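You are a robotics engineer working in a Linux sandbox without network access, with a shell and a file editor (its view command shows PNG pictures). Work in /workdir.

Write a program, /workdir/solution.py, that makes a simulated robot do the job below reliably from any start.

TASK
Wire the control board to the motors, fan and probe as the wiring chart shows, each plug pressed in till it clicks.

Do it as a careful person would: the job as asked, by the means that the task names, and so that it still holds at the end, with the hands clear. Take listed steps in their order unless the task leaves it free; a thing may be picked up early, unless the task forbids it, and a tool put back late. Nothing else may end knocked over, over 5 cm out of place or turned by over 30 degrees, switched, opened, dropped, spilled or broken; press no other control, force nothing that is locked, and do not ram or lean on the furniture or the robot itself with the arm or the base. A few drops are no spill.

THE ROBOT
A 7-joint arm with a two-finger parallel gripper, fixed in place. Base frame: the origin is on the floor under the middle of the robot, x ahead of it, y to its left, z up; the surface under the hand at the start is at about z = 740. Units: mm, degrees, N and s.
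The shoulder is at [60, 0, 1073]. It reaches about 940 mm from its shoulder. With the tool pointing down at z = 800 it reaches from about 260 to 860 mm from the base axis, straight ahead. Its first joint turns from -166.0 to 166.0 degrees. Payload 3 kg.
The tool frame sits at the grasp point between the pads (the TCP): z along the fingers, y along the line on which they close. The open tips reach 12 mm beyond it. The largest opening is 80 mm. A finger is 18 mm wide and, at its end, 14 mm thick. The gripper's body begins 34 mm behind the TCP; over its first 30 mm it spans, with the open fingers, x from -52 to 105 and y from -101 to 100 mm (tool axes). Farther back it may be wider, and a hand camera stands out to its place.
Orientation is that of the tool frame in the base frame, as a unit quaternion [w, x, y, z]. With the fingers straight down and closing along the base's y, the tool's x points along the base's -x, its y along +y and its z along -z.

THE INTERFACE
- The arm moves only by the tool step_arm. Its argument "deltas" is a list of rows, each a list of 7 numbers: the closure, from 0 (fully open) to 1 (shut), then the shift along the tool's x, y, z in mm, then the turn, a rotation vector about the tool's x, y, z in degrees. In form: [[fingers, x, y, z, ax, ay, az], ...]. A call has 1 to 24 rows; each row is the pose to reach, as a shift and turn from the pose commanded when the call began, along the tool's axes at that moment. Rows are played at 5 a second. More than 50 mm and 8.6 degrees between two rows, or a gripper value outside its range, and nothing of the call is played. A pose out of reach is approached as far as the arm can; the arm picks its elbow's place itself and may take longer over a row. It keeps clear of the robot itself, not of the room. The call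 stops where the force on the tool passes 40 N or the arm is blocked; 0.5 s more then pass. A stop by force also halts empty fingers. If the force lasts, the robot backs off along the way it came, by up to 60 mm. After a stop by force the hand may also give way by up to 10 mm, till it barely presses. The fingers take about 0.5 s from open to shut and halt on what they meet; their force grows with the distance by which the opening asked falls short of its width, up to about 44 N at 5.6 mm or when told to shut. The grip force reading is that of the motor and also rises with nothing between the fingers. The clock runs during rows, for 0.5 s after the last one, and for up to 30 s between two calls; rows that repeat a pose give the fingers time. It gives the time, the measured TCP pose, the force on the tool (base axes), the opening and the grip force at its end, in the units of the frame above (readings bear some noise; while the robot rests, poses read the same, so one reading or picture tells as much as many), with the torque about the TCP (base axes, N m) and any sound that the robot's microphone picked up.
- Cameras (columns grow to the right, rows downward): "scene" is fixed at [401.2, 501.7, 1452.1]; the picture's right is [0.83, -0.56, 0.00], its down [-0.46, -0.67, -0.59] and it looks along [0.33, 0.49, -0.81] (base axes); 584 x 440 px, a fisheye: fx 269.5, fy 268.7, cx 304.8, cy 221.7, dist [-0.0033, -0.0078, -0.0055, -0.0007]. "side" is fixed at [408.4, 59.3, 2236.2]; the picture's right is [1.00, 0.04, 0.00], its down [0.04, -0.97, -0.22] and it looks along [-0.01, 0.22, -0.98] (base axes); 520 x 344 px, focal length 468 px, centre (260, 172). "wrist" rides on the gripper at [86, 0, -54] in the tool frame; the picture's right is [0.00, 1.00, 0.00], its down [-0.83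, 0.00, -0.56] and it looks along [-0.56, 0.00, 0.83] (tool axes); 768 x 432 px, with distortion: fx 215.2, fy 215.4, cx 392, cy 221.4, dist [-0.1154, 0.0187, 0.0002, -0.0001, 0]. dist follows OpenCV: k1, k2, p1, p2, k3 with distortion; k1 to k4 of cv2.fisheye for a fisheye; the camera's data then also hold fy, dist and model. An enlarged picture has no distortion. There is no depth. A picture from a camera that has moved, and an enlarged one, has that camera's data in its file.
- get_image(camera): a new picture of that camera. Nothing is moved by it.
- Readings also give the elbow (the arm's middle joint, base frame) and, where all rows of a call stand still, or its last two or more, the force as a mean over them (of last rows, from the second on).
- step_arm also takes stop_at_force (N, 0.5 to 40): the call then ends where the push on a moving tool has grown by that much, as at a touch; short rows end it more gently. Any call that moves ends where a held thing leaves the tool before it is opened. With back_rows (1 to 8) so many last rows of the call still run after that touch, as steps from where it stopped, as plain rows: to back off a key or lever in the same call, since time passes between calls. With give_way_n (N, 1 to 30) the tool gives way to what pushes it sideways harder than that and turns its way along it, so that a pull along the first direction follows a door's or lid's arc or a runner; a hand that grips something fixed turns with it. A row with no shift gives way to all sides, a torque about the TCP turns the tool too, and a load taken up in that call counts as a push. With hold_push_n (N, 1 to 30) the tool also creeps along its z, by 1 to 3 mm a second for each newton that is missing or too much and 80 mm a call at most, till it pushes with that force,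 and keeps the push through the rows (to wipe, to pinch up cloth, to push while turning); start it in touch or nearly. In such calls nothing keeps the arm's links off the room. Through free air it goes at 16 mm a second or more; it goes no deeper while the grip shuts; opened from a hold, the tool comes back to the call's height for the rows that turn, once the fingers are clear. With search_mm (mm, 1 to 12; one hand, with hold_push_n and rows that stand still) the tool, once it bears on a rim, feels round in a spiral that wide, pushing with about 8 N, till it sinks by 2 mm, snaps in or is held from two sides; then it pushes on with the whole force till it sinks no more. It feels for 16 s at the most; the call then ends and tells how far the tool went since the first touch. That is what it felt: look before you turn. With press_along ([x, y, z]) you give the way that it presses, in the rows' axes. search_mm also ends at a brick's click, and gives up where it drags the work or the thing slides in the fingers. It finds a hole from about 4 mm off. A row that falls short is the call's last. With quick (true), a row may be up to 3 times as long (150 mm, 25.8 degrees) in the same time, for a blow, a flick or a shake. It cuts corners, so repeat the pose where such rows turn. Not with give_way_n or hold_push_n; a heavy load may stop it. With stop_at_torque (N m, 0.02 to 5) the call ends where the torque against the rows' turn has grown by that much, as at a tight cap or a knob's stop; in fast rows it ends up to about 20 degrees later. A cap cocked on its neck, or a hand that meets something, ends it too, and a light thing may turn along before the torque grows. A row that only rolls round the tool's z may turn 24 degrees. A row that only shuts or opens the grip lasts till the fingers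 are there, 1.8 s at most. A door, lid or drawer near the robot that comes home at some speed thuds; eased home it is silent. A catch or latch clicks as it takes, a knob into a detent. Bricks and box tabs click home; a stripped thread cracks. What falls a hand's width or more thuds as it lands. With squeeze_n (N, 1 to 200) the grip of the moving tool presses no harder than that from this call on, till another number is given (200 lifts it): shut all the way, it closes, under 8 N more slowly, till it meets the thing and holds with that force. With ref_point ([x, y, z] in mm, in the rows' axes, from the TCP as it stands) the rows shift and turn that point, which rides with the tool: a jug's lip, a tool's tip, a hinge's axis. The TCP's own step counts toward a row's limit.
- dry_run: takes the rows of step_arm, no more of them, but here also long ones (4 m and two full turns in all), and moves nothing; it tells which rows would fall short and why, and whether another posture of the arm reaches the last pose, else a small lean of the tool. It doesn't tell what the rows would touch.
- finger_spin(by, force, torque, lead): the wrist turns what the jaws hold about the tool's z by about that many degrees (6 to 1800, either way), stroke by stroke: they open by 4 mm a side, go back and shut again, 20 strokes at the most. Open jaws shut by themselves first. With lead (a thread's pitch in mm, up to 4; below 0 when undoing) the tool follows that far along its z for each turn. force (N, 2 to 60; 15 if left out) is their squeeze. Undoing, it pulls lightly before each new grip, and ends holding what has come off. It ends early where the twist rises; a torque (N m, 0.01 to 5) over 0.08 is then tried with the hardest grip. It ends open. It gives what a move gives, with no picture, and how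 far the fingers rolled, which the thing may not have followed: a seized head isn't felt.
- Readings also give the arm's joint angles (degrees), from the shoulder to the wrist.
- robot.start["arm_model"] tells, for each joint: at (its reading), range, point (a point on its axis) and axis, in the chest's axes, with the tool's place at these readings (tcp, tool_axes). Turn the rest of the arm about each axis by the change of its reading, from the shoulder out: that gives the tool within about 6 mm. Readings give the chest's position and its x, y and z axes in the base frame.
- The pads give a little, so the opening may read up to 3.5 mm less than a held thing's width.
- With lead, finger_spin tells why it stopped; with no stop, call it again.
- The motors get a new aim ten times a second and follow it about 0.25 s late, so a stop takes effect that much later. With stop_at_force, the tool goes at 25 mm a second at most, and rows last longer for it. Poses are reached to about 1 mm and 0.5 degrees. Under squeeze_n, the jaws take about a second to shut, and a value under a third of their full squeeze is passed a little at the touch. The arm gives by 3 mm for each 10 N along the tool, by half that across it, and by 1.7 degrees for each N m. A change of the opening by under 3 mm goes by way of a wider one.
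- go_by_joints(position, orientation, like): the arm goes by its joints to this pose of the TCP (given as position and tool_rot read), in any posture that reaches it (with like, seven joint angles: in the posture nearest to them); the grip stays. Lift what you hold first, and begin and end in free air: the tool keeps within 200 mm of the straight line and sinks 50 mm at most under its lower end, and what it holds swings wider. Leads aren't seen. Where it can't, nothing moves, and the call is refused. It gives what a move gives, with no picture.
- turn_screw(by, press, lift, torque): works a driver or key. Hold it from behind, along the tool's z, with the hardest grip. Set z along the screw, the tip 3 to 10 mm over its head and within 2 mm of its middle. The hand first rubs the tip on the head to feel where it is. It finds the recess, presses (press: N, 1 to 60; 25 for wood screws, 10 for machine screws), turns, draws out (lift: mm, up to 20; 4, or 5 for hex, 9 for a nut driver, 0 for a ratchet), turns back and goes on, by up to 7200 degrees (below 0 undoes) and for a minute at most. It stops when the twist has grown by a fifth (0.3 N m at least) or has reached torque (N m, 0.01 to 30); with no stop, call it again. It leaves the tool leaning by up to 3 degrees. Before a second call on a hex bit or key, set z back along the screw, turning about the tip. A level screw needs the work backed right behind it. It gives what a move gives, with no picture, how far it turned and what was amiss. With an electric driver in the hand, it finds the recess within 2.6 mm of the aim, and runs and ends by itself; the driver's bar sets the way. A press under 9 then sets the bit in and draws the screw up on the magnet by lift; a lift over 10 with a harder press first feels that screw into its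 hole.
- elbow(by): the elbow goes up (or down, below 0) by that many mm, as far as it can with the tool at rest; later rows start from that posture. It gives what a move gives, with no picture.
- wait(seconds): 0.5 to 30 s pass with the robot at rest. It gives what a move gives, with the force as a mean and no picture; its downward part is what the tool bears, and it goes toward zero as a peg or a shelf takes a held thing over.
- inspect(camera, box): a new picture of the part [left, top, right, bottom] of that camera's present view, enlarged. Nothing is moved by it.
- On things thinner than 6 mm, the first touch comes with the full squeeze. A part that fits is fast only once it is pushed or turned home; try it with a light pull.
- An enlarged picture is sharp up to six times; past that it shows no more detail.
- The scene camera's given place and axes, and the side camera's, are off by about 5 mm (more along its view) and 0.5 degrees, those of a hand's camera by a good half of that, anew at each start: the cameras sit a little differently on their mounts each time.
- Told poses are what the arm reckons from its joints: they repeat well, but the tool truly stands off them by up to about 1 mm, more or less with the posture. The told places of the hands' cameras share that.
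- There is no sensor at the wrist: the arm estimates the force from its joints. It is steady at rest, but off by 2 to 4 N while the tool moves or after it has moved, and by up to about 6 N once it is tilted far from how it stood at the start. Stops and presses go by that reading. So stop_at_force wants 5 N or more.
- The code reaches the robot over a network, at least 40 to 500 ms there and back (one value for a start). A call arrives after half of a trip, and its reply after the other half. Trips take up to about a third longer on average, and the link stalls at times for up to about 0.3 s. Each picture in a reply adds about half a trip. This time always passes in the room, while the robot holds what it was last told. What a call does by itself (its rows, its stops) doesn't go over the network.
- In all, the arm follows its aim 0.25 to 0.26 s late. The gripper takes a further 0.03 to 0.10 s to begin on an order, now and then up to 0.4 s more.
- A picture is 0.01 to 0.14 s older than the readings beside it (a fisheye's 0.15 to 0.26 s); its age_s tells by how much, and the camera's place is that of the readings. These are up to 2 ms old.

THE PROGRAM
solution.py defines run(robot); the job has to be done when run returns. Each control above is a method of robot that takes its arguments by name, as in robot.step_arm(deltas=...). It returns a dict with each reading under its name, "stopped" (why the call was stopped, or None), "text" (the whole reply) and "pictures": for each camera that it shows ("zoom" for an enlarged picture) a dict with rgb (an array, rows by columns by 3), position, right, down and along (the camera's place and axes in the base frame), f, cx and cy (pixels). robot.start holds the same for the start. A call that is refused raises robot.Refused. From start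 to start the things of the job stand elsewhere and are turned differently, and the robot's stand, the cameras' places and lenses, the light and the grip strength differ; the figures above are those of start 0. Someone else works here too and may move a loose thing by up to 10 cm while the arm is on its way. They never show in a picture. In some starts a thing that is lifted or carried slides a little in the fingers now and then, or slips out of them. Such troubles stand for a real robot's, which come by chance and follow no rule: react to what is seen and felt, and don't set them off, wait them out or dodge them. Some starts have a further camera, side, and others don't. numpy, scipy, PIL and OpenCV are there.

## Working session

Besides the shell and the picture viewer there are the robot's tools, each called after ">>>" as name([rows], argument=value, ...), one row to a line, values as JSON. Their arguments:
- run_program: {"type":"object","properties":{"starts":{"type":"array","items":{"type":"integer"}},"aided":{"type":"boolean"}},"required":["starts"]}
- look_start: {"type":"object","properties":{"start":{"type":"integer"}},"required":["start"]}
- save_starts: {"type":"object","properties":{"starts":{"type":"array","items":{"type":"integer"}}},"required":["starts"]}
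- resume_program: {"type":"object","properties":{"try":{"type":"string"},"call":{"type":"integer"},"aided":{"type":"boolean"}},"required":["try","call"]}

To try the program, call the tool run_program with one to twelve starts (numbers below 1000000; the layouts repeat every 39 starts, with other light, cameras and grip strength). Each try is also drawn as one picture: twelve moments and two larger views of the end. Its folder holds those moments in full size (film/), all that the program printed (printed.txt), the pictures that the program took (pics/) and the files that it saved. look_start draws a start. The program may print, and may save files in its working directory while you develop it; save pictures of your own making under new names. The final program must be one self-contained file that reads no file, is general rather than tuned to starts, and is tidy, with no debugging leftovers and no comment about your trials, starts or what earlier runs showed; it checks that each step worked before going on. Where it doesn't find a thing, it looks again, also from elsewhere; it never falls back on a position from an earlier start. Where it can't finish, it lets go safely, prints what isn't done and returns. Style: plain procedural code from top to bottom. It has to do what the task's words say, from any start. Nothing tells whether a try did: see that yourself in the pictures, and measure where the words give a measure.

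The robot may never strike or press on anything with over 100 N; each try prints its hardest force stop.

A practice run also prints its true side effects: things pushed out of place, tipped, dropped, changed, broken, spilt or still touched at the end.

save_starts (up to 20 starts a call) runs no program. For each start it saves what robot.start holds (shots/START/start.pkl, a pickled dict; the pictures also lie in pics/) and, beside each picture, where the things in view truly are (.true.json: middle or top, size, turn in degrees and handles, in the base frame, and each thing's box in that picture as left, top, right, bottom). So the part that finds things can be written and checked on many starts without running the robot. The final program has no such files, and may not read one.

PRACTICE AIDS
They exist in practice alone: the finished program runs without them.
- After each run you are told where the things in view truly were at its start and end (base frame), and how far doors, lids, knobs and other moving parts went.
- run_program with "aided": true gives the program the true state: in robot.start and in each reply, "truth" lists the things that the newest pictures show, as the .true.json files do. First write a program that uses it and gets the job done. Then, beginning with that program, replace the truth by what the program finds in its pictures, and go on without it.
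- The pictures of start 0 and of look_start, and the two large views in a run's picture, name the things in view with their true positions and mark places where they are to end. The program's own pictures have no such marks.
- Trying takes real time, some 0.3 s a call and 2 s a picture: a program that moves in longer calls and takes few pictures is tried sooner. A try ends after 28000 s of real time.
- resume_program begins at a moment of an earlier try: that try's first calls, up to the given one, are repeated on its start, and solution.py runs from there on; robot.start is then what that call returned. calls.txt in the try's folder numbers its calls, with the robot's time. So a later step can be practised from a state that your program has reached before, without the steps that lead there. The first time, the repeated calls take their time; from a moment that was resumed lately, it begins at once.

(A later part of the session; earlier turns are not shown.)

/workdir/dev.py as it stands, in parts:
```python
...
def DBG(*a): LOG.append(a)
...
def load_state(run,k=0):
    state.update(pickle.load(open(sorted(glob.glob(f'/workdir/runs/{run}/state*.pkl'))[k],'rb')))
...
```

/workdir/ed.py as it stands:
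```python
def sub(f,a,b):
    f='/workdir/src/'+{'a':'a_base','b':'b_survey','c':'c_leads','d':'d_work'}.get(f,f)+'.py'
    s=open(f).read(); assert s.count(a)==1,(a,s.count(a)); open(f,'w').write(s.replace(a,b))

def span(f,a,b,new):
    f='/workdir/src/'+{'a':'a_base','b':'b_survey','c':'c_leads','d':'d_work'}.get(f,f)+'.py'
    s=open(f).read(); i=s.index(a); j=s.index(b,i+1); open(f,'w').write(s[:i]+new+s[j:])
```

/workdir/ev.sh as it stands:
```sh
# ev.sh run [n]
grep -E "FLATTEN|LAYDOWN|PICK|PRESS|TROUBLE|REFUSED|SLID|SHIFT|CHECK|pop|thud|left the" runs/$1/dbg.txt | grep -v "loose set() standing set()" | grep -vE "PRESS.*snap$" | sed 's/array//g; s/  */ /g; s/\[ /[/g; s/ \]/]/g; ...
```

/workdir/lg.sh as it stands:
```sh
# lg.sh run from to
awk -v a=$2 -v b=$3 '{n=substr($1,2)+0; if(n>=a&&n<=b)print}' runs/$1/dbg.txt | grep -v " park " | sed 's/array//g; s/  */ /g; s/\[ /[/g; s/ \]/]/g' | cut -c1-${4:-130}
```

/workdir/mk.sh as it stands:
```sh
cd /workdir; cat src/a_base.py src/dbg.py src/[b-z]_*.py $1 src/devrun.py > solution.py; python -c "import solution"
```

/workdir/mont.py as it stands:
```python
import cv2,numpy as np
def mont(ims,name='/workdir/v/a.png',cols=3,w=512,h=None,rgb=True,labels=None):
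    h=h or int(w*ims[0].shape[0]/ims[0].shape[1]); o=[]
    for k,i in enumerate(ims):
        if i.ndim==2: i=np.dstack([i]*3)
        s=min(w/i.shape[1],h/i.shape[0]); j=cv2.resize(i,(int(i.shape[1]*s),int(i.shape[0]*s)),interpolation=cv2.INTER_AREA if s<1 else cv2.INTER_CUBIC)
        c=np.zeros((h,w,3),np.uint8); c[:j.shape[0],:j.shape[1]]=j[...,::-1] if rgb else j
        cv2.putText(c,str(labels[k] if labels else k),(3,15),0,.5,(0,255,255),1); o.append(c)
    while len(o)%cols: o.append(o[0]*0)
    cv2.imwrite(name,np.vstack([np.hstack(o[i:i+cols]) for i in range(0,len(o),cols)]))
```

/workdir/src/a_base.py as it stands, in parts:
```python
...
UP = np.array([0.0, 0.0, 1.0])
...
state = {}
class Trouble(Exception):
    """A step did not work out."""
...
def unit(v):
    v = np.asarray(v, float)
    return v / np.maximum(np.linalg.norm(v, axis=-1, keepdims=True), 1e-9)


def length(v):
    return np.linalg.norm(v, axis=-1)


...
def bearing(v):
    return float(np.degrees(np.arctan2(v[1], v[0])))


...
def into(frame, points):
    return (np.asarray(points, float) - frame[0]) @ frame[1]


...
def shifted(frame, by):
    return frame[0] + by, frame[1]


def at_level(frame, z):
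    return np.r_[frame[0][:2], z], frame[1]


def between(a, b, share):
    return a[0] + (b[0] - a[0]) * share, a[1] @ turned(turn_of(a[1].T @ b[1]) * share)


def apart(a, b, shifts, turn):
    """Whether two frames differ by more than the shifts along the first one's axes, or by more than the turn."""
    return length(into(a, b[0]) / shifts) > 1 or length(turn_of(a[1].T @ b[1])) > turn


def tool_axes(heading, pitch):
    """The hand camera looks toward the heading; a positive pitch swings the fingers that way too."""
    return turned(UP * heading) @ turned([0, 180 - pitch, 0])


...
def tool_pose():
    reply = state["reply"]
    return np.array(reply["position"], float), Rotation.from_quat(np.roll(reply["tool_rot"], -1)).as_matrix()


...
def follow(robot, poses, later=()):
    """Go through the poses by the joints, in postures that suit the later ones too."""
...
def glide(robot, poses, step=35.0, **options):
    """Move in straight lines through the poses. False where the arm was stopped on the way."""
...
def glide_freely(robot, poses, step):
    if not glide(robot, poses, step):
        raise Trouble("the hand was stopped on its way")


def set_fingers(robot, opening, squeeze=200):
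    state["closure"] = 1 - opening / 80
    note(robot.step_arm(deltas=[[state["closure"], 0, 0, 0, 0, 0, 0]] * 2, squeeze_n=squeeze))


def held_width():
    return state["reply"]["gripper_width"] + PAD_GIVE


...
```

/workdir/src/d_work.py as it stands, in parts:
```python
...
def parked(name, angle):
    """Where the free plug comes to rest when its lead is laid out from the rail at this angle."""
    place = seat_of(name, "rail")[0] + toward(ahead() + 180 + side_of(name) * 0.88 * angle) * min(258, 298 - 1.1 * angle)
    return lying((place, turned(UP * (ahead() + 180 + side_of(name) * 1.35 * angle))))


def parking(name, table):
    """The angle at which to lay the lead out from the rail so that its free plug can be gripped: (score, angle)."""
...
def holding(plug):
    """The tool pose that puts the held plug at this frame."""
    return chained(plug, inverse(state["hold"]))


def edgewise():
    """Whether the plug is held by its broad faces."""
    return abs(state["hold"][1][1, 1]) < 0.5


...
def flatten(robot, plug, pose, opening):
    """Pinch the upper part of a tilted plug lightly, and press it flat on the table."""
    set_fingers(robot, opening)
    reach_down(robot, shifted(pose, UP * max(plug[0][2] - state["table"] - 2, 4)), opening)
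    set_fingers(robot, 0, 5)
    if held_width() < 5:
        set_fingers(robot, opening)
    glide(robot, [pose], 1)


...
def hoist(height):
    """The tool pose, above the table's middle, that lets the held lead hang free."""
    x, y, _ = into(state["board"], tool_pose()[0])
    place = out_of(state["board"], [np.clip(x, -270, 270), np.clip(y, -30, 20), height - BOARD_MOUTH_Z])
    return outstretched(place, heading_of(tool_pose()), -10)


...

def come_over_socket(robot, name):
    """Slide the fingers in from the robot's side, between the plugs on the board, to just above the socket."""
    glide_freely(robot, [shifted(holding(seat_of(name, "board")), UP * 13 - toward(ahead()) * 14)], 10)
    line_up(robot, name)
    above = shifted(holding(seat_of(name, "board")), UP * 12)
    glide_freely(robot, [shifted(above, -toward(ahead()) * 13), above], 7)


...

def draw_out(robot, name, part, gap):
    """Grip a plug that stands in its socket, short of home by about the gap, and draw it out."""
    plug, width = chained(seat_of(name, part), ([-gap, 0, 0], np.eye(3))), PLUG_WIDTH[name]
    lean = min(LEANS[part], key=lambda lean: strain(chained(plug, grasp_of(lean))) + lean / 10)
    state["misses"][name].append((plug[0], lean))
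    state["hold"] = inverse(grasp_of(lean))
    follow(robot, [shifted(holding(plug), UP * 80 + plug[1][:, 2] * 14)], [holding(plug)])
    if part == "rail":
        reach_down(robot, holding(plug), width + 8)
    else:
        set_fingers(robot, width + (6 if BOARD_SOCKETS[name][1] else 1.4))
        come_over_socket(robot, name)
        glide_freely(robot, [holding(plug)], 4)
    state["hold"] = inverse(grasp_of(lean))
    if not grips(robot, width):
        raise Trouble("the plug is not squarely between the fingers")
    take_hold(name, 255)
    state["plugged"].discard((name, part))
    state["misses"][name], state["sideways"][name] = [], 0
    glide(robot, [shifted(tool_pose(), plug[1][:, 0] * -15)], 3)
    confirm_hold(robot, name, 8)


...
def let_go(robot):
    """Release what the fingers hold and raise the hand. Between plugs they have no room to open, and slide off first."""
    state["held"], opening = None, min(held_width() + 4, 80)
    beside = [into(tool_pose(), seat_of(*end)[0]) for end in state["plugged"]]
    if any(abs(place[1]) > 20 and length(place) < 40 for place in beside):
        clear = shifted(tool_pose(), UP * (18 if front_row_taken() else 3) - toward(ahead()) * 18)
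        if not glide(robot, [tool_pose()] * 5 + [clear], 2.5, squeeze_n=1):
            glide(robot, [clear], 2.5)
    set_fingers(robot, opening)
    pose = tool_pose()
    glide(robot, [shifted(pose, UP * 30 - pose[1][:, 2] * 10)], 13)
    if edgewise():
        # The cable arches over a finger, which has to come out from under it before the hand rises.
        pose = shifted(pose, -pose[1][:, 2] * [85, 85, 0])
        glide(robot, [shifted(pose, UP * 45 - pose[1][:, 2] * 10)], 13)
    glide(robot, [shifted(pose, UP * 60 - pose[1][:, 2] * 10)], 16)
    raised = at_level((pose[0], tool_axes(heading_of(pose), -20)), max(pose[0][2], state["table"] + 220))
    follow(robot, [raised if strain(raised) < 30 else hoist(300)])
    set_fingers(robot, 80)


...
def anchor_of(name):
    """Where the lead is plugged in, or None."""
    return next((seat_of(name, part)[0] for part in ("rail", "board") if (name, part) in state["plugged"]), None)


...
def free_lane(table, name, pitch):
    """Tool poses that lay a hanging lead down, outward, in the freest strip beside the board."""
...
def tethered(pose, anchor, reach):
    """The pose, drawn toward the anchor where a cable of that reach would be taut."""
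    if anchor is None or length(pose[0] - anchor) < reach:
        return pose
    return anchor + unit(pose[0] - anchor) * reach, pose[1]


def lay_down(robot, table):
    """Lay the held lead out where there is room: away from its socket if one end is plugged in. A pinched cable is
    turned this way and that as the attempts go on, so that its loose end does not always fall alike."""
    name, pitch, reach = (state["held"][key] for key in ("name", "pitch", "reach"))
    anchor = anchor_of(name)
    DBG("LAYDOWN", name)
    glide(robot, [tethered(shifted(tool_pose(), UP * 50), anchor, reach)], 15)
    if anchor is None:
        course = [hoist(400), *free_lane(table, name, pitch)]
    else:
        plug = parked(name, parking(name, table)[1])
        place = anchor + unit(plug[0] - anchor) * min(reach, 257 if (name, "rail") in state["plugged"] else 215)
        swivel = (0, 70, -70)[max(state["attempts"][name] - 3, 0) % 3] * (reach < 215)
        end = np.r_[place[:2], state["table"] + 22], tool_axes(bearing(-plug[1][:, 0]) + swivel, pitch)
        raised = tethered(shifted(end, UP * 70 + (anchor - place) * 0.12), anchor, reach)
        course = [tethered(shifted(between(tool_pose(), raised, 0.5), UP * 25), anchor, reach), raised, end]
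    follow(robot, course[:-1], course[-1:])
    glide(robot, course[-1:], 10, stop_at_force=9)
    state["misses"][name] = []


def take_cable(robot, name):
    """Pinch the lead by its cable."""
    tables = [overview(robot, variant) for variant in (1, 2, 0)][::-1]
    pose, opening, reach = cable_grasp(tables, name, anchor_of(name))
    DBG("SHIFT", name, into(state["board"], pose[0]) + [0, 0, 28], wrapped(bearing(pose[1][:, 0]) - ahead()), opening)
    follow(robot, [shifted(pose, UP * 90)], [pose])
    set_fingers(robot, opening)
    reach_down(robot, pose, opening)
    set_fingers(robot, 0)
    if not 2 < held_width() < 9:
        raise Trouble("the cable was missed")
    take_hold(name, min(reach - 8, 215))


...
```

>>> run_program(starts=[430,433,436,439,442,445])

```text
start 430: the program ran to its end; ended at 1264 s after 771 calls; force stops 0; side effects: none; picture: runs/052_start430/film.png
truly, at the start (base frame, mm): yellow lead middle [571.0, 156.0, 742.0]; yellow plug middle [476.0, 256.0, 745.0], turned 44.0 degrees; yellow plug middle [666.0, 55.0, 745.0], turned -136.0 degrees; green lead middle [295.0, 504.0, 742.0]; green plug middle [241.0, 632.0, 745.0], turned 24.0 degrees; green plug middle [354.0, 379.0, 745.0], turned -156.0 degrees; blue lead middle [179.0, 564.0, 742.0]; blue plug middle [112.0, 685.0, 745.0], turned 30.0 degrees; blue plug middle [251.0, 446.0, 745.0], turned -150.0 degrees; purple lead middle [652.0, 234.0, 742.0]; purple plug middle [566.0, 342.0, 745.0], turned 39.0 degrees; purple plug middle [740.0, 126.0, 745.0], turned -141.0 degrees; red lead middle [705.0, 214.0, 742.0]; red plug middle [611.0, 316.0, 745.0], turned 42.0 degrees; red plug middle [796.0, 110.0, 745.0], turned -138.0 degrees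; orange lead middle [283.0, 707.0, 742.0]
truly, at the end (base frame, mm): yellow lead middle [462.0, 492.0, 792.0]; yellow plug middle [522.0, 545.0, 777.0], turned -48.0 degrees; yellow plug middle [436.0, 471.0, 775.0], turned 132.0 degrees; green lead middle [439.0, 506.0, 781.0]; green plug middle [472.0, 596.0, 775.0], turned -45.0 degrees; green plug middle [457.0, 450.0, 775.0], turned 135.0 degrees; blue lead middle [526.0, 409.0, 783.0]; blue plug middle [477.0, 428.0, 775.0], turned 135.0 degrees; blue plug middle [625.0, 444.0, 776.0], turned -45.0 degrees; purple lead middle [519.0, 424.0, 784.0]; purple plug middle [499.0, 407.0, 775.0], turned 134.0 degrees; purple plug middle [574.0, 495.0, 776.0], turned -45.0 degrees; red lead middle [386.0, 534.0, 764.0]; red plug middle [397.0, 451.0, 775.0], turned 135.0 degrees; red plug middle [421.0, 647.0, 775.0], turned -45.0 degrees; orange lead middle [558.0, 360.0, 770.0]
Setback: the lead slipped from the fingers
Setback: the plug is not squarely between the fingers
All twelve plugs clicked home.

start 433: the program ran to its end; ended at 1185 s after 781 calls; force stops 0; side effects: none; picture: runs/052_start433/film.png
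truly, at the start (base frame, mm): yellow lead middle [534.0, 168.0, 742.0]; yellow plug middle [472.0, 292.0, 745.0], turned 27.0 degrees; yellow plug middle [596.0, 44.0, 745.0], turned -153.0 degrees; green lead middle [122.0, 495.0, 742.0]; green plug middle [34.0, 602.0, 745.0], turned 40.0 degrees; green plug middle [213.0, 391.0, 745.0], turned -140.0 degrees; blue lead middle [163.0, 645.0, 744.0]; blue plug middle [34.0, 695.0, 745.0], turned 67.0 degrees; blue plug middle [291.0, 595.0, 745.0], turned -117.0 degrees; purple lead middle [420.0, 200.0, 743.0]; purple plug middle [298.0, 264.0, 745.0], turned 63.0 degrees; purple plug middle [546.0, 141.0, 749.0], turned -114.0 degrees; red lead middle [561.0, 327.0, 742.0]; red plug middle [464.0, 426.0, 745.0], turned 43.0 degrees; red plug middle [655.0, 225.0, 745.0], turned -137.0 degrees; orange lead middle [155.0, 585.0, 742.0]
truly, at the end (base frame, mm): yellow lead middle [103.0, 571.0, 763.0]; yellow plug middle [117.0, 585.0, 745.0], turned -148.0 degrees; yellow plug middle [16.0, 614.0, 753.0], turned 171.0 degrees; green lead middle [344.0, 467.0, 783.0]; green plug middle [351.0, 414.0, 775.0], turned 134.0 degrees; green plug middle [366.0, 561.0, 776.0], turned -45.0 degrees; blue lead middle [421.0, 377.0, 784.0]; blue plug middle [519.0, 408.0, 776.0], turned -45.0 degrees; blue plug middle [372.0, 394.0, 775.0], turned 133.0 degrees; purple lead middle [398.0, 415.0, 784.0]; purple plug middle [468.0, 459.0, 776.0], turned -45.0 degrees; purple plug middle [393.0, 372.0, 775.0], turned 135.0 degrees; red lead middle [283.0, 498.0, 763.0]; red plug middle [292.0, 417.0, 775.0], turned 137.0 degrees; red plug middle [315.0, 612.0, 776.0], turned -45.0 degrees; orange lead middle [452.0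, 333.0, 770.0]
Setback: the lead slipped from the fingers
Setback: no plug shows where it was expected
Setback: no plug shows where it was expected
Setback: the plug does not lie as the map showed
Setback: the plug does not lie as the map showed
Not plugged in: the X lead at the rail, the X lead at the board

start 436: the program ran to its end; ended at 841 s after 565 calls; force stops 0; side effects: none; picture: runs/052_start436/film.png
truly, at the start (base frame, mm): yellow lead middle [590.0, 137.0, 742.0]; yellow plug middle [528.0, 261.0, 745.0], turned 27.0 degrees; yellow plug middle [651.0, 13.0, 747.0], turned -155.0 degrees; green lead middle [153.0, 394.0, 742.0]; green plug middle [54.0, 492.0, 745.0], turned 46.0 degrees; green plug middle [254.0, 300.0, 745.0], turned -134.0 degrees; blue lead middle [219.0, 502.0, 742.0]; blue plug middle [128.0, 607.0, 745.0], turned 42.0 degrees; blue plug middle [310.0, 398.0, 745.0], turned -140.0 degrees; purple lead middle [636.0, 6.0, 742.0]; purple plug middle [509.0, 59.0, 745.0], turned 68.0 degrees; purple plug middle [765.0, -46.0, 745.0], turned -112.0 degrees; red lead middle [732.0, 151.0, 742.0]; red plug middle [602.0, 198.0, 745.0], turned 70.0 degrees; red plug middle [862.0, 102.0, 745.0], turned -110.0 degrees; orange lead middle [257.0, 353.0, 742.0]
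truly, at the end (base frame, mm): yellow lead middle [431.0, 307.0, 795.0]; yellow plug middle [400.0, 294.0, 775.0], turned 135.0 degrees; yellow plug middle [488.0, 369.0, 776.0], turned -45.0 degrees; green lead middle [404.0, 323.0, 789.0]; green plug middle [421.0, 273.0, 775.0], turned 137.0 degrees; green plug middle [436.0, 420.0, 776.0], turned -45.0 degrees; blue lead middle [492.0, 230.0, 784.0]; blue plug middle [589.0, 267.0, 776.0], turned -45.0 degrees; blue plug middle [441.0, 251.0, 775.0], turned 135.0 degrees; purple lead middle [482.0, 248.0, 782.0]; purple plug middle [539.0, 318.0, 776.0], turned -45.0 degrees; purple plug middle [464.0, 230.0, 775.0], turned 135.0 degrees; red lead middle [372.0, 356.0, 780.0]; red plug middle [363.0, 275.0, 775.0], turned 136.0 degrees; red plug middle [386.0, 471.0, 776.0], turned -45.0 degrees; orange lead middle [525.0, 198.0, 780.0]
All twelve plugs clicked home.

start 439: the program ran to its end; ended at 832 s after 538 calls; force stops 0; side effects: none; picture: runs/052_start439/film.png
truly, at the start (base frame, mm): yellow lead middle [461.0, 98.0, 742.0]; yellow plug middle [374.0, 206.0, 745.0], turned 39.0 degrees; yellow plug middle [549.0, -9.0, 745.0], turned -141.0 degrees; green lead middle [99.0, 473.0, 742.0]; green plug middle [3.0, 574.0, 745.0], turned 45.0 degrees; green plug middle [198.0, 376.0, 745.0], turned -135.0 degrees; blue lead middle [242.0, 552.0, 742.0]; blue plug middle [122.0, 621.0, 745.0], turned 61.0 degrees; blue plug middle [365.0, 487.0, 745.0], turned -119.0 degrees; purple lead middle [511.0, 172.0, 742.0]; purple plug middle [445.0, 293.0, 745.0], turned 29.0 degrees; purple plug middle [579.0, 51.0, 745.0], turned -151.0 degrees; red lead middle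 [603.0, 174.0, 742.0]; red plug middle [488.0, 251.0, 745.0], turned 55.0 degrees; red plug middle [716.0, 93.0, 745.0], turned -125.0 degrees; orange lead middle [244.0, 689.0, 742.0]
truly, at the end (base frame, mm): yellow lead middle [347.0, 447.0, 776.0]; yellow plug middle [329.0, 436.0, 775.0], turned 135.0 degrees; yellow plug middle [417.0, 510.0, 776.0], turned -45.0 degrees; green lead middle [354.0, 465.0, 780.0]; green plug middle [350.0, 413.0, 775.0], turned 135.0 degrees; green plug middle [366.0, 561.0, 776.0], turned -45.0 degrees; blue lead middle [422.0, 375.0, 788.0]; blue plug middle [519.0, 408.0, 776.0], turned -45.0 degrees; blue plug middle [372.0, 393.0, 775.0], turned 132.0 degrees; purple lead middle [410.0, 398.0, 797.0]; purple plug middle [393.0, 372.0, 775.0], turned 135.0 degrees; purple plug middle [468.0, 459.0, 776.0], turned -45.0 degrees; red lead middle [305.0, 499.0, 783.0]; red plug middle [315.0, 612.0, 776.0], turned -45.0 degrees; red plug middle [292.0, 417.0, 775.0], turned 136.0 degrees; orange lead middle [453.0, 346.0, 782.0]
All twelve plugs clicked home.

start 442: the program ran to its end; ended at 850 s after 564 calls; force stops 0; side effects: none; picture: runs/052_start442/film.png
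truly, at the start (base frame, mm): yellow lead middle [636.0, 86.0, 743.0]; yellow plug middle [510.0, 144.0, 745.0], turned 69.0 degrees; yellow plug middle [760.0, 25.0, 745.0], turned -116.0 degrees; green lead middle [152.0, 478.0, 742.0]; green plug middle [66.0, 587.0, 745.0], turned 39.0 degrees; green plug middle [242.0, 373.0, 745.0], turned -141.0 degrees; blue lead middle [202.0, 450.0, 742.0]; blue plug middle [125.0, 565.0, 745.0], turned 35.0 degrees; blue plug middle [284.0, 338.0, 745.0], turned -145.0 degrees; purple lead middle [583.0, 95.0, 742.0]; purple plug middle [486.0, 194.0, 745.0], turned 49.0 degrees; purple plug middle [679.0, -5.0, 745.0], turned -135.0 degrees; red lead middle [659.0, 189.0, 742.0]; red plug middle [590.0, 309.0, 745.0], turned 29.0 degrees; red plug middle [725.0, 67.0, 745.0], turned -151.0 degrees; orange lead middle [364.0, 560.0, 742.0]
truly, at the end (base frame, mm): yellow lead middle [427.0, 376.0, 792.0]; yellow plug middle [399.0, 364.0, 775.0], turned 135.0 degrees; yellow plug middle [487.0, 440.0, 776.0], turned -45.0 degrees; green lead middle [405.0, 392.0, 791.0]; green plug middle [422.0, 343.0, 775.0], turned 136.0 degrees; green plug middle [436.0, 490.0, 776.0], turned -45.0 degrees; blue lead middle [490.0, 300.0, 782.0]; blue plug middle [442.0, 321.0, 776.0], turned 134.0 degrees; blue plug middle [589.0, 338.0, 776.0], turned -45.0 degrees; purple lead middle [472.0, 327.0, 788.0]; purple plug middle [538.0, 389.0, 776.0], turned -45.0 degrees; purple plug middle [463.0, 300.0, 775.0], turned 136.0 degrees; red lead middle [351.0, 424.0, 773.0]; red plug middle [362.0, 345.0, 775.0], turned 135.0 degrees; red plug middle [386.0, 541.0, 776.0], turned -45.0 degrees; orange lead middle [521.0, 252.0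, 774.0]
All twelve plugs clicked home.

start 445: the program ran to its end; ended at 787 s after 532 calls; force stops 0; side effects: none; picture: runs/052_start445/film.png
truly, at the start (base frame, mm): yellow lead middle [591.0, 188.0, 742.0]; yellow plug middle [466.0, 248.0, 745.0], turned 65.0 degrees; yellow plug middle [717.0, 129.0, 745.0], turned -115.0 degrees; green lead middle [88.0, 569.0, 742.0]; green plug middle [-13.0, 664.0, 745.0], turned 48.0 degrees; green plug middle [192.0, 478.0, 745.0], turned -132.0 degrees; blue lead middle [217.0, 691.0, 743.0]; blue plug middle [172.0, 822.0, 745.0], turned 23.0 degrees; blue plug middle [261.0, 560.0, 745.0], turned -163.0 degrees; purple lead middle [486.0, 215.0, 742.0]; purple plug middle [361.0, 274.0, 745.0], turned 65.0 degrees; purple plug middle [612.0, 158.0, 745.0], turned -115.0 degrees; red lead middle [646.0, 363.0, 742.0]; red plug middle [519.0, 418.0, 745.0], turned 66.0 degrees; red plug middle [772.0, 305.0, 745.0], turned -114.0 degrees; orange lead middle [311.0, 605.0, 742.0]
truly, at the end (base frame, mm): yellow lead middle [388.0, 486.0, 797.0]; yellow plug middle [452.0, 546.0, 776.0], turned -45.0 degrees; yellow plug middle [365.0, 470.0, 775.0], turned 135.0 degrees; green lead middle [371.0, 497.0, 788.0]; green plug middle [385.0, 448.0, 775.0], turned 136.0 degrees; green plug middle [401.0, 597.0, 776.0], turned -45.0 degrees; blue lead middle [453.0, 412.0, 779.0]; blue plug middle [406.0, 428.0, 776.0], turned 135.0 degrees; blue plug middle [554.0, 444.0, 776.0], turned -45.0 degrees; purple lead middle [431.0, 448.0, 787.0]; purple plug middle [503.0, 495.0, 776.0], turned -45.0 degrees; purple plug middle [428.0, 407.0, 775.0], turned 135.0 degrees; red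 lead middle [316.0, 531.0, 770.0]; red plug middle [326.0, 451.0, 775.0], turned 135.0 degrees; red plug middle [350.0, 647.0, 776.0], turned -45.0 degrees; orange lead middle [488.0, 359.0, 769.0]
All twelve plugs clicked home.
```

```bash
cd /workdir; cat > ev2.sh <<'E'
for r in $(ls runs | grep ^$1); do echo; echo == $r; sh ev.sh $r 300 100 | grep -vE "width|STOP stopped in row 1[0-9]: the|PICK.*\] [1-9]$|CHECK loose set|REFUSED" | sed 's/ F \[.*EXTRA//' | head -${2:-32} | tr '\n' ';'; done
E
sh ev2.sh 052
```

```text
== 052_start430
[409 674] SHIFT fake FEED;[409 674] CHECK loose {'FEED' 'board'} absent set;[409 674] CHECK kept 10 12 {'FEED' 'rail' 'FEED' 'board'};[412 676] PICK FEED rail [] 0;[417 689]  [35 89 44] {'heard': 'pop'};[437 719] CHECK kept 11 12 {'FEED' 'board'};[440 722] PICK FEED board [] 0;[450 741]  [44 -10 63] {'heard': 'pop'};[472 776] SHIFT fake X;[472 776] CHECK loose {'X' 'board'} absent set;[472 776] CHECK kept 10 12 {'X' 'rail' 'X' 'board'};[475 778] PICK X rail [] 0;[480 791]  [-37 89 45] {'heard': 'pop'};[500 826] CHECK kept 11 12 {'X' 'board'};[503 828] PICK X board [] 0;[513 848] TROUBLE the lead slipped from the fingers;[516 852]  [-44 -27 80] {'heard': 'pop'};[529 872] CHECK kept 11 11 ;[532 874] PICK X board [] 0;[541 886] SHIFT X [-88 24 88] -179 13;[546 896] LAYDOWN X;[565 931] CHECK kept 11 11 ;[579 956] FLATTEN X 10 [-13 76] 18;[581 959] TROUBLE the plug is not squarely between the fingers;[597 984] CHECK kept 11 11 ;[600 987] PICK X board [[-160 83] 34] 0;[609 999] SHIFT X [-127 35 29] -150 13;[614 1010] LAYDOWN X;[622 1024]  [-112 29 219] {'heard': 'pop'};[623 1025]  [-112 29 219] {'heard': 'thud'};[631 1037] CHECK loose {'X' 'rail'} absent {'X' 'rail'};[631 1037] CHECK kept 10 10 ;
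== 052_start433
[61 94] FLATTEN FEED 5 [-8 1] 15;[416 627] SHIFT fake FEED;[416 627] CHECK loose {'FEED' 'board'} absent set;[416 627] CHECK kept 10 12 {'FEED' 'board' 'FEED' 'rail'};[419 629] PICK FEED rail [] 0;[424 641]  [35 87 46] {'heard': 'pop'};[426 641] SLID [1 -0 -1];[444 672] CHECK kept 11 12 {'FEED' 'board'};[447 674] PICK FEED board [] 0;[457 691]  [45 -10 63] {'heard': 'pop'};[479 724] SHIFT fake X;[479 724] CHECK loose {'X' 'board'} absent set;[479 724] CHECK kept 10 12 {'X' 'rail' 'X' 'board'};[482 726] PICK X rail [] 0;[487 738]  [-35 87 45] {'heard': 'pop'};[489 738] SLID [1 -0 -1];[507 768] CHECK kept 11 12 {'X' 'board'};[510 770] PICK X board [] 0;[520 788] TROUBLE the lead slipped from the fingers;[523 793]  [-42 -27 80] {'heard': 'pop'};[536 810] CHECK kept 11 11 ;[539 812] PICK X board [] 0;[548 821] SHIFT X [-45 21 92] -175 13;[553 831] LAYDOWN X;[570 867] CHECK kept 11 11 ;[573 870] PICK X board [[-91 56] -48] 0;[582 880] SHIFT X [-109 18 39] -167 13;[587 890] LAYDOWN X;[604 917] CHECK kept 11 11 ;[607 919] PICK X board [[-104 36] -17] 0;[616 929] SHIFT X [-75 22 39] 73 13;[621 941] LAYDOWN X;
== 052_start436
[178 273] PICK X board [[-230 37] 67] 0;[186 284] LAYDOWN PROBE;[206 318] CHECK kept 5 5 ;[437 650] SHIFT fake PROBE;[437 650] CHECK loose {'PROBE' 'board'} absent set;[437 650] CHECK kept 10 12 {'PROBE' 'board' 'PROBE' 'rail'};[440 652] PICK PROBE rail [] 0;[446 666]  [180 87 45] {'heard': 'pop'};[466 695] CHECK kept 11 12 {'PROBE' 'board'};[469 698] PICK PROBE board [] 0;[479 716]  [58 -50 64] {'heard': 'pop'};[500 744] SHIFT fake Z;[500 744] CHECK loose {'Z' 'board'} absent set;[500 744] CHECK kept 10 12 {'Z' 'board' 'Z' 'rail'};[503 746] PICK Z rail [] 0;[508 758]  [108 87 45] {'heard': 'pop'};[510 758] SLID [1 0 -1];[529 789] CHECK kept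 11 12 {'Z' 'board'};[532 791] PICK Z board [] 0;[543 809]  [14 -10 62] {'heard': 'pop'};[565 840] CHECK kept 12 12 ;
== 052_start439
[414 637] SHIFT fake FAN;[414 637] CHECK loose {'FAN' 'board'} absent set;[414 637] CHECK kept 10 12 {'FAN' 'rail' 'FAN' 'board'};[417 639] PICK FAN rail [] 0;[422 651]  [-179 88 45] {'heard': 'pop'};[424 651] SLID [1 -0 -1];[442 680] CHECK kept 11 12 {'FAN' 'board'};[445 683] PICK FAN board [] 0;[454 701]  [-57 -50 63] {'heard': 'pop'};[474 730] SHIFT fake Y;[474 730] CHECK loose {'Y' 'board'} absent set;[474 730] CHECK kept 10 12 {'Y' 'rail' 'Y' 'board'};[477 733] PICK Y rail [] 0;[482 745]  [-108 87 46] {'heard': 'pop'};[484 745] SLID [1 -0 -1];[503 777] CHECK kept 11 12 {'Y' 'board'};[506 779] PICK Y board [] 0;[516 798]  [-14 -10 62] {'heard': 'pop'};[538 831] CHECK kept 12 12 ;
== 052_start442
[51 75] PICK X board [[-199 -46] 92] 0;[59 85] LAYDOWN PROBE;[79 119] CHECK kept 1 1 ;[376 558] FLATTEN PROBE 6 [-11 2] 13;[438 654] SHIFT fake X;[438 654] CHECK loose {'X' 'board'} absent set;[438 654] CHECK kept 10 12 {'X' 'board' 'X' 'rail'};[441 656] PICK X rail [] 0;[446 668]  [-35 88 44] {'heard': 'pop'};[466 696] CHECK kept 11 12 {'X' 'board'};[469 699] PICK X board [] 0;[479 716]  [-44 -10 63] {'heard': 'pop'};[481 716] SLID [2 -0 3];[501 749] SHIFT fake FEED;[501 749] CHECK loose {'FEED' 'board'} absent set;[501 749] CHECK kept 10 12 {'FEED' 'rail' 'FEED' 'board'};[504 752] PICK FEED rail [] 0;[509 764]  [34 87 45] {'heard': 'pop'};[511 764] SLID [1 0 -1];[529 792] CHECK kept 11 12 {'FEED' 'board'};[532 794] PICK FEED board [] 0;[543 812]  [44 -10 63] {'heard': 'pop'};[564 849] CHECK kept 12 12 ;
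== 052_start445
[406 599] SHIFT fake X;[406 599] CHECK loose {'X' 'board'} absent set;[406 599] CHECK kept 10 12 {'X' 'board' 'X' 'rail'};[409 601] PICK X rail [] 0;[414 613]  [-35 87 45] {'heard': 'pop'};[434 641] CHECK kept 11 12 {'X' 'board'};[437 643] PICK X board [] 0;[447 660]  [-42 -10 63] {'heard': 'pop'};[469 693] SHIFT fake FEED;[469 693] CHECK loose {'FEED' 'board'} absent set;[469 693] CHECK kept 10 12 {'FEED' 'rail' 'FEED' 'board'};[472 696] PICK FEED rail [] 0;[477 707]  [35 87 45] {'heard': 'pop'};[497 735] CHECK kept 11 12 {'FEED' 'board'};[500 737] PICK FEED board [] 0;[510 754]  [43 -10 63] {'heard': 'pop'};[532 786] CHECK kept 12 12 ;
```

```bash
cd /workdir && l(){ sh lg.sh $1 $2 $3 400 | sed -E 's/ \[-?[0-9]+( -?[0-9]+){6}\]//' | cut -c1-${4:-170}; }; l 052_start430 508 517; echo; l 052_start433 515 524; echo;  l 052_start445 443 449; sh ev.sh 052_start433 300 100 | tail -32 | grep -v "CHECK" | sed 's/ F \[.*EXTRA//' | tr '\n' ';'; cat > t51.py <<'E'
from dev import *
ims=[];lab=[]
import re
for run,c0 in (('052_start433',530),('052_start430',530)):
  cs=[int(m) for m in re.findall(r'\[(\d+) [\d.]+\] PICK',open(f'runs/{run}/dbg.txt').read()) if int(m)>c0][:8 if run[-1]=='3' else 4]
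  for c in cs:
    im=cv2.imread(f'runs/{run}/m{c:03d}.jpg')[60:400,200:700]
    ims.append(im); lab.append(f'{run[-3:]} {c}')
mont(ims,cols=4,w=440,rgb=False,labels=lab)
E
python t51.py
```

```text
[508 841.6] . [-44.9 -23.5 57.5] F [2.6 1.9 4.9] w 16.5
[509 841.6] near Y 0.45 [-0.3 0.4 0.1] [-0. 0. 0.]
[509 841.6] LINE 0.68
[510 843.4] . [-45.6 -12.4 57.] F [-3.8 0.1 1.7] w 16.8
[511 844.7] . [-46. -12.5 55.7] F [-6.7 -0.7 19.5] w 16.5
[512 846.0] . [-45.4 -12.6 55.5] F [-6.2 -0.1 20.9] w 13.7
[513 848.0] . [-44.2 -10.2 61.5] F [-2.9 0.7 -5.2] w 1.7
[513 848.0] TROUBLE the lead slipped from the fingers
[516 852.5] . [-44. -27.9 80.5] F [0.8 1.2 -1.7] w 3.1 EXTRA {'heard': 'pop'}
[517 853.6] . [-43.8 -27.7 81.] F [0.6 1.6 -1.3] w 6.4

[515 783.0] . [-44.9 -24. 58.2] F [2.6 -0.4 2.6] w 16.4
[516 783.0] near Y 0.35 [0.2 1.9 0.] [0. -0. -0.]
[516 783.0] LINE 1.83
[517 784.6] . [-44.7 -13.2 56.8] F [-2.7 -3.1 1.9] w 16.4
[518 785.8] . [-45.1 -12. 55.5] F [-5.3 -3.9 20.7] w 16.4
[519 787.0] . [-44.6 -12. 55.3] F [-6.4 -3.3 21.8] w 13.9
[520 788.8] . [-42.6 -9.5 61.] F [-2. -2.1 -9.2] w 1.6
[520 788.8] TROUBLE the lead slipped from the fingers
[523 793.0] . [-42.4 -27.8 80.9] F [-0.2 -1.6 -2.9] w 3.1 EXTRA {'heard': 'pop'}
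[524 794.2] . [-42.5 -27.7 80.9] F [-0.1 -1.8 -2.9] w 6.5

[443 655.0] near Y 0.51 [-0.7 1.9 -0.] [0. -0. 0.]
[443 655.0] LINE 1.75
[444 656.5] . [-44.5 -11.7 56.6] F [-1.6 -2. -1.5] w 16.0
[445 657.7] . [-43.9 -10.9 48.4] F [-3.7 0.9 0.4] w 16.0
[446 658.9] . [-44.1 -11. 48.5] F [-3.4 1.4 1.6] w 14.0
[447 660.7] . [-42.8 -10.9 63.2] F [-0.6 -2.4 -3.2] w 14.0 EXTRA {'heard': 'pop'}
[448 660.7] near X 0.16 [3.7 0.2 0.5] [0.2 -0.8 -1.2]
[449 660.7] near X 0.17 [0.1 0.2 0.4] [-0. -0.9 -1.1]
[607 919] PICK X board [[-104 36] -17] 0;[616 929] SHIFT X [-75 22 39] 73 13;[621 941] LAYDOWN X;[629 955]  [-113 27 219] {'heard': 'pop'};[630 957]  [-113 27 219] {'heard': 'thud'};[641 971] PICK X rail [[-43 62] -13 [-146 -22] 32 [-115 -62] -140] 4;[643 975] TROUBLE no plug shows where it was expected;[648 977] PICK X rail [[-43 62] -13 [-146 -22] 33 [-116 -62] -140] 4;[650 981] TROUBLE no plug shows where it was expected;[655 984] PICK X rail [[-43 62] -13 [-146 -23] 32 [-116 -62] -140] 0;[664 993] SHIFT X [-105 -10 42] 107 13;[669 1004] LAYDOWN X;[692 1041] PICK X rail [[-40 79] -164] 0;[701 1051] SHIFT X [-47 104 29] -2 23;[706 1063] LAYDOWN X;[729 1098] PICK X rail [[381 42] 164 [415 -68] 161 [391 77] -13] 4;[733 1107] TROUBLE the plug does not lie as the map showed;[738 1113] PICK X rail [[381 42] 164 [415 -68] 161 [391 77] -13] 4;[742 1123] TROUBLE the plug does not lie as the map showed;[747 1130] PICK X rail [[381 42] 164 [414 -68] 160 [392 78] -13] 0;[756 1140] SHIFT X [403 -36 31] -178 13;[761 1149] LAYDOWN X;
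```

View /workdir/v/a.png

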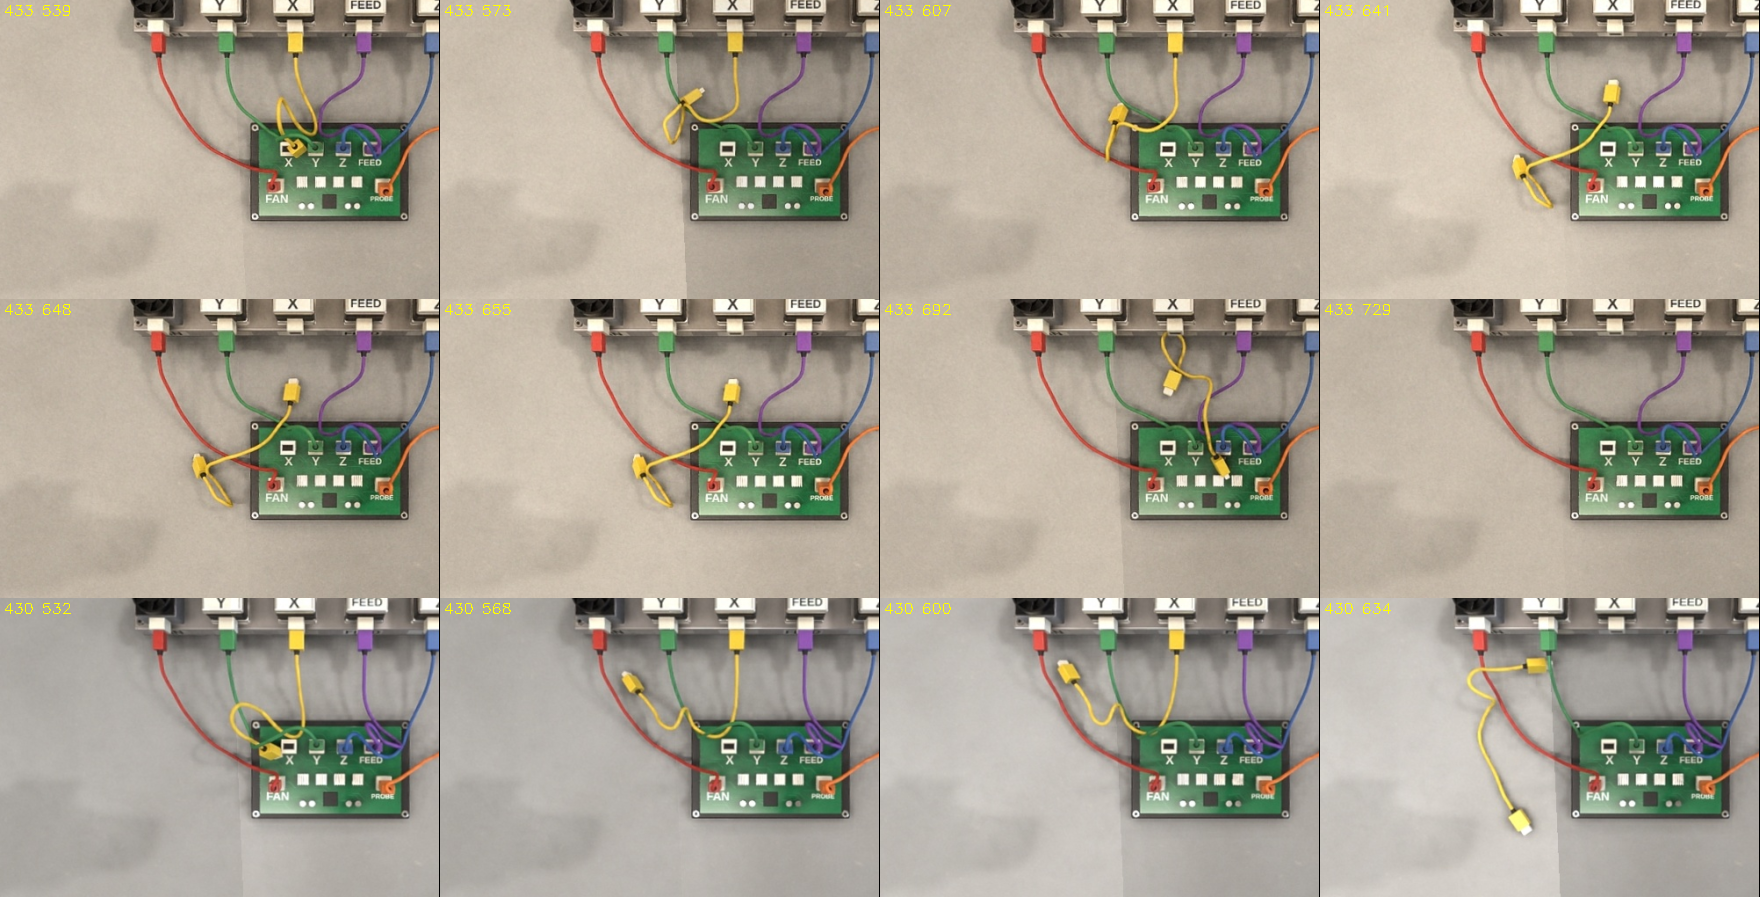

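```bash
cd /workdir && cat slip.py; cat > e10.py <<'E'
from ed import *
sub('d','''        come_over_socket(robot, name)
        glide_freely(robot, [holding(plug)], 4)
''','''        come_over_socket(robot, name)
        straddle(robot, holding(plug))
''')
sub('d','def draw_out(','''def straddle(robot, pose):
    """Lower the barely open fingers on both sides of a plug; where they land on it, try again a little aside."""
    for aside in (0, 0.8, -0.8, 1.6, -1.6):
        goal = shifted(pose, pose[1][:, 1] * aside)
        glide(robot, [shifted(goal, UP * 11)], 6)
        glide(robot, [goal], 2, stop_at_force=12)
        if not apart(goal, tool_pose(), 3.5, 3):
            return
    raise Trouble("the fingers found no room beside the plug")


def draw_out(''')
sub('d','''    state["held"], opening = None, min(held_width() + 4, 80)
''','''    state["held"], width = None, held_width()
''')
sub('d','if any(abs(place[1]) > 20 and length(place) < 40 for place in beside):','if width > 9 and any(abs(place[1]) > 20 and length(place) < 40 for place in beside):')
sub('d','''    set_fingers(robot, opening)
    pose = tool_pose()
    glide(robot, [shifted(pose, UP * 30 - pose[1][:, 2] * 10)], 13)
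    if edgewise():
''','''    set_fingers(robot, np.clip(width + 4, 13, 80))
    pose = tool_pose()
    glide(robot, [shifted(pose, UP * 30 - pose[1][:, 2] * 10)], 13)
    if width < 9:
        set_fingers(robot, 40)
    elif edgewise():
''')
span('d','def lay_down','def take_cable','''def stroke_out(robot, anchor):
    """Let the pinched cable run through a light grip, away from its anchor, till its plug comes near the fingers."""
    place, axes = tool_pose()
    end = np.r_[anchor[:2] + unit((place - anchor)[:2]) * 235, place[2]]
    state["held"] = None
    set_fingers(robot, 0, 1)
    glide(robot, [(end, axes)], 5)
    DBG("SHIFT stroked", held_width(), length(place - anchor), length(tool_pose()[0] - anchor))


def lay_down(robot, table):
    """Lay the held lead out where there is room: away from its socket if one end is plugged in."""
    name, pitch, reach, width = (state["held"][key] for key in ("name", "pitch", "reach", "width"))
    anchor, stroked = anchor_of(name), width < 9 and (name, "rail") in state["plugged"]
    DBG("LAYDOWN", name)
    glide(robot, [tethered(shifted(tool_pose(), UP * 50), anchor, reach)], 15)
    if anchor is None:
        course = [hoist(400), *free_lane(table, name, pitch)]
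    else:
        plug = parked(name, parking(name, table)[1])
        place = anchor + unit(plug[0] - anchor) * min(reach, 257 if (name, "rail") in state["plugged"] else 215)
        end = np.r_[place[:2], state["table"] + 22], tool_axes(bearing(anchor - place if stroked else -plug[1][:, 0]), pitch)
        raised = tethered(shifted(end, UP * 70 + (anchor - place) * 0.12), anchor, reach)
        course = [tethered(shifted(between(tool_pose(), raised, 0.5), UP * 25), anchor, reach), raised, end]
    follow(robot, course[:-1], course[-1:])
    state["misses"][name] = []
    if glide(robot, course[-1:], 10, stop_at_force=9) and stroked:
        stroke_out(robot, anchor)


''')
E
python e10.py; cat > t58.py <<'E'
from dev import *
load_state('052_start433',1)
for n in ('X','Y','FAN'):
    print(n,[(a,into(state['board'],parked(n,a)[0])[:2].round()) for a in (25,40,55,70,79)])
E
python t58.py; grep -h " LAY " runs/052*/dbg.txt | head -6
```

```text
LIMIT[0]=800
_swing=swing_to; SLIPS=[2]; RNG=np.random.default_rng()
def swing_to(robot,pose,posture,splits=3):
    _swing(robot,pose,posture,splits)
    if state["held"] and state["held"]["width"]>8 and SLIPS[0] and RNG.random()<0.07:
        SLIPS[0]-=1; DBG("SHIFT EMULATED SLIP",into(state["board"],tool_pose()[0]))
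        robot.step_arm(deltas=[[1-(held_width()+8)/80,0,0,0,0,0,0]]*4)
        set_fingers(robot,0)
X [(25, array([-133., -129.])), (40, array([-182.,  -97.])), (55, array([-213.,  -47.])), (70, array([-230.,    5.])), (79, array([-234.,   37.]))]
Y [(25, array([-205., -129.])), (40, array([-254.,  -97.])), (55, array([-285.,  -47.])), (70, array([-302.,    5.])), (79, array([-306.,   37.]))]
FAN [(25, array([-277., -129.])), (40, array([-326.,  -97.])), (55, array([-357.,  -47.])), (70, array([-374.,    5.])), (79, array([-378.,   37.]))]
[31 50.5] LAY 52 [207.6 -56.8 -23.4]
[92 146.2] LAY 52 [279.6 -56.8 -23.4]
[157 254.3] LAY 67 [-229.1   -4.5  -23.4]
[223 363.6] LAY 46 [-269.5  -77.   -23.4]
[287 470.8] LAY 46 [-341.5  -77.   -23.4]
[349 575.0] LAY 46 [339.7 -77.  -23.4]
```

```bash
cd /workdir && cat > e10.py <<'E'
from ed import *
span('d','def stroke_out','def lay_down','''def stroke_out(robot, place):
    """Let the pinched cable run through a light grip on the way to the place, which draws its curls out."""
    state["held"] = None
    set_fingers(robot, 0, 1)
    DBG("SHIFT stroke", length(place[:2] - tool_pose()[0][:2]))
    glide(robot, [at_level((place, tool_pose()[1]), tool_pose()[0][2])], 4, stop_at_force=7)
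    DBG("SHIFT stroked", held_width(), length(place[:2] - tool_pose()[0][:2]))


''')
sub('d','stroke_out(robot, anchor)','stroke_out(robot, plug[0] + unit(anchor - place) * 15)')
E
python e10.py; cat > slip2.py <<'E'

LIMIT[0]=900
_swing=swing_to; SLIPS=set(); RNG=np.random.default_rng()
def swing_to(robot,pose,posture,splits=3):
    _swing(robot,pose,posture,splits); h=state["held"]
    if h and h["width"]>8 and h["name"] not in SLIPS and len(SLIPS)<4 and (h["name"],"rail") in state["plugged"] and abs(into(state["board"],tool_pose()[0])[0])<130 and RNG.random()<0.4:
        SLIPS.add(h["name"]); DBG("SHIFT EMULATED SLIP",h["name"],into(state["board"],tool_pose()[0]))
        robot.step_arm(deltas=[[1-(held_width()+8)/80,0,0,0,0,0,0]]*4)
        set_fingers(robot,0)
E
sh mk.sh slip2.py
```

```text
(no output)
```

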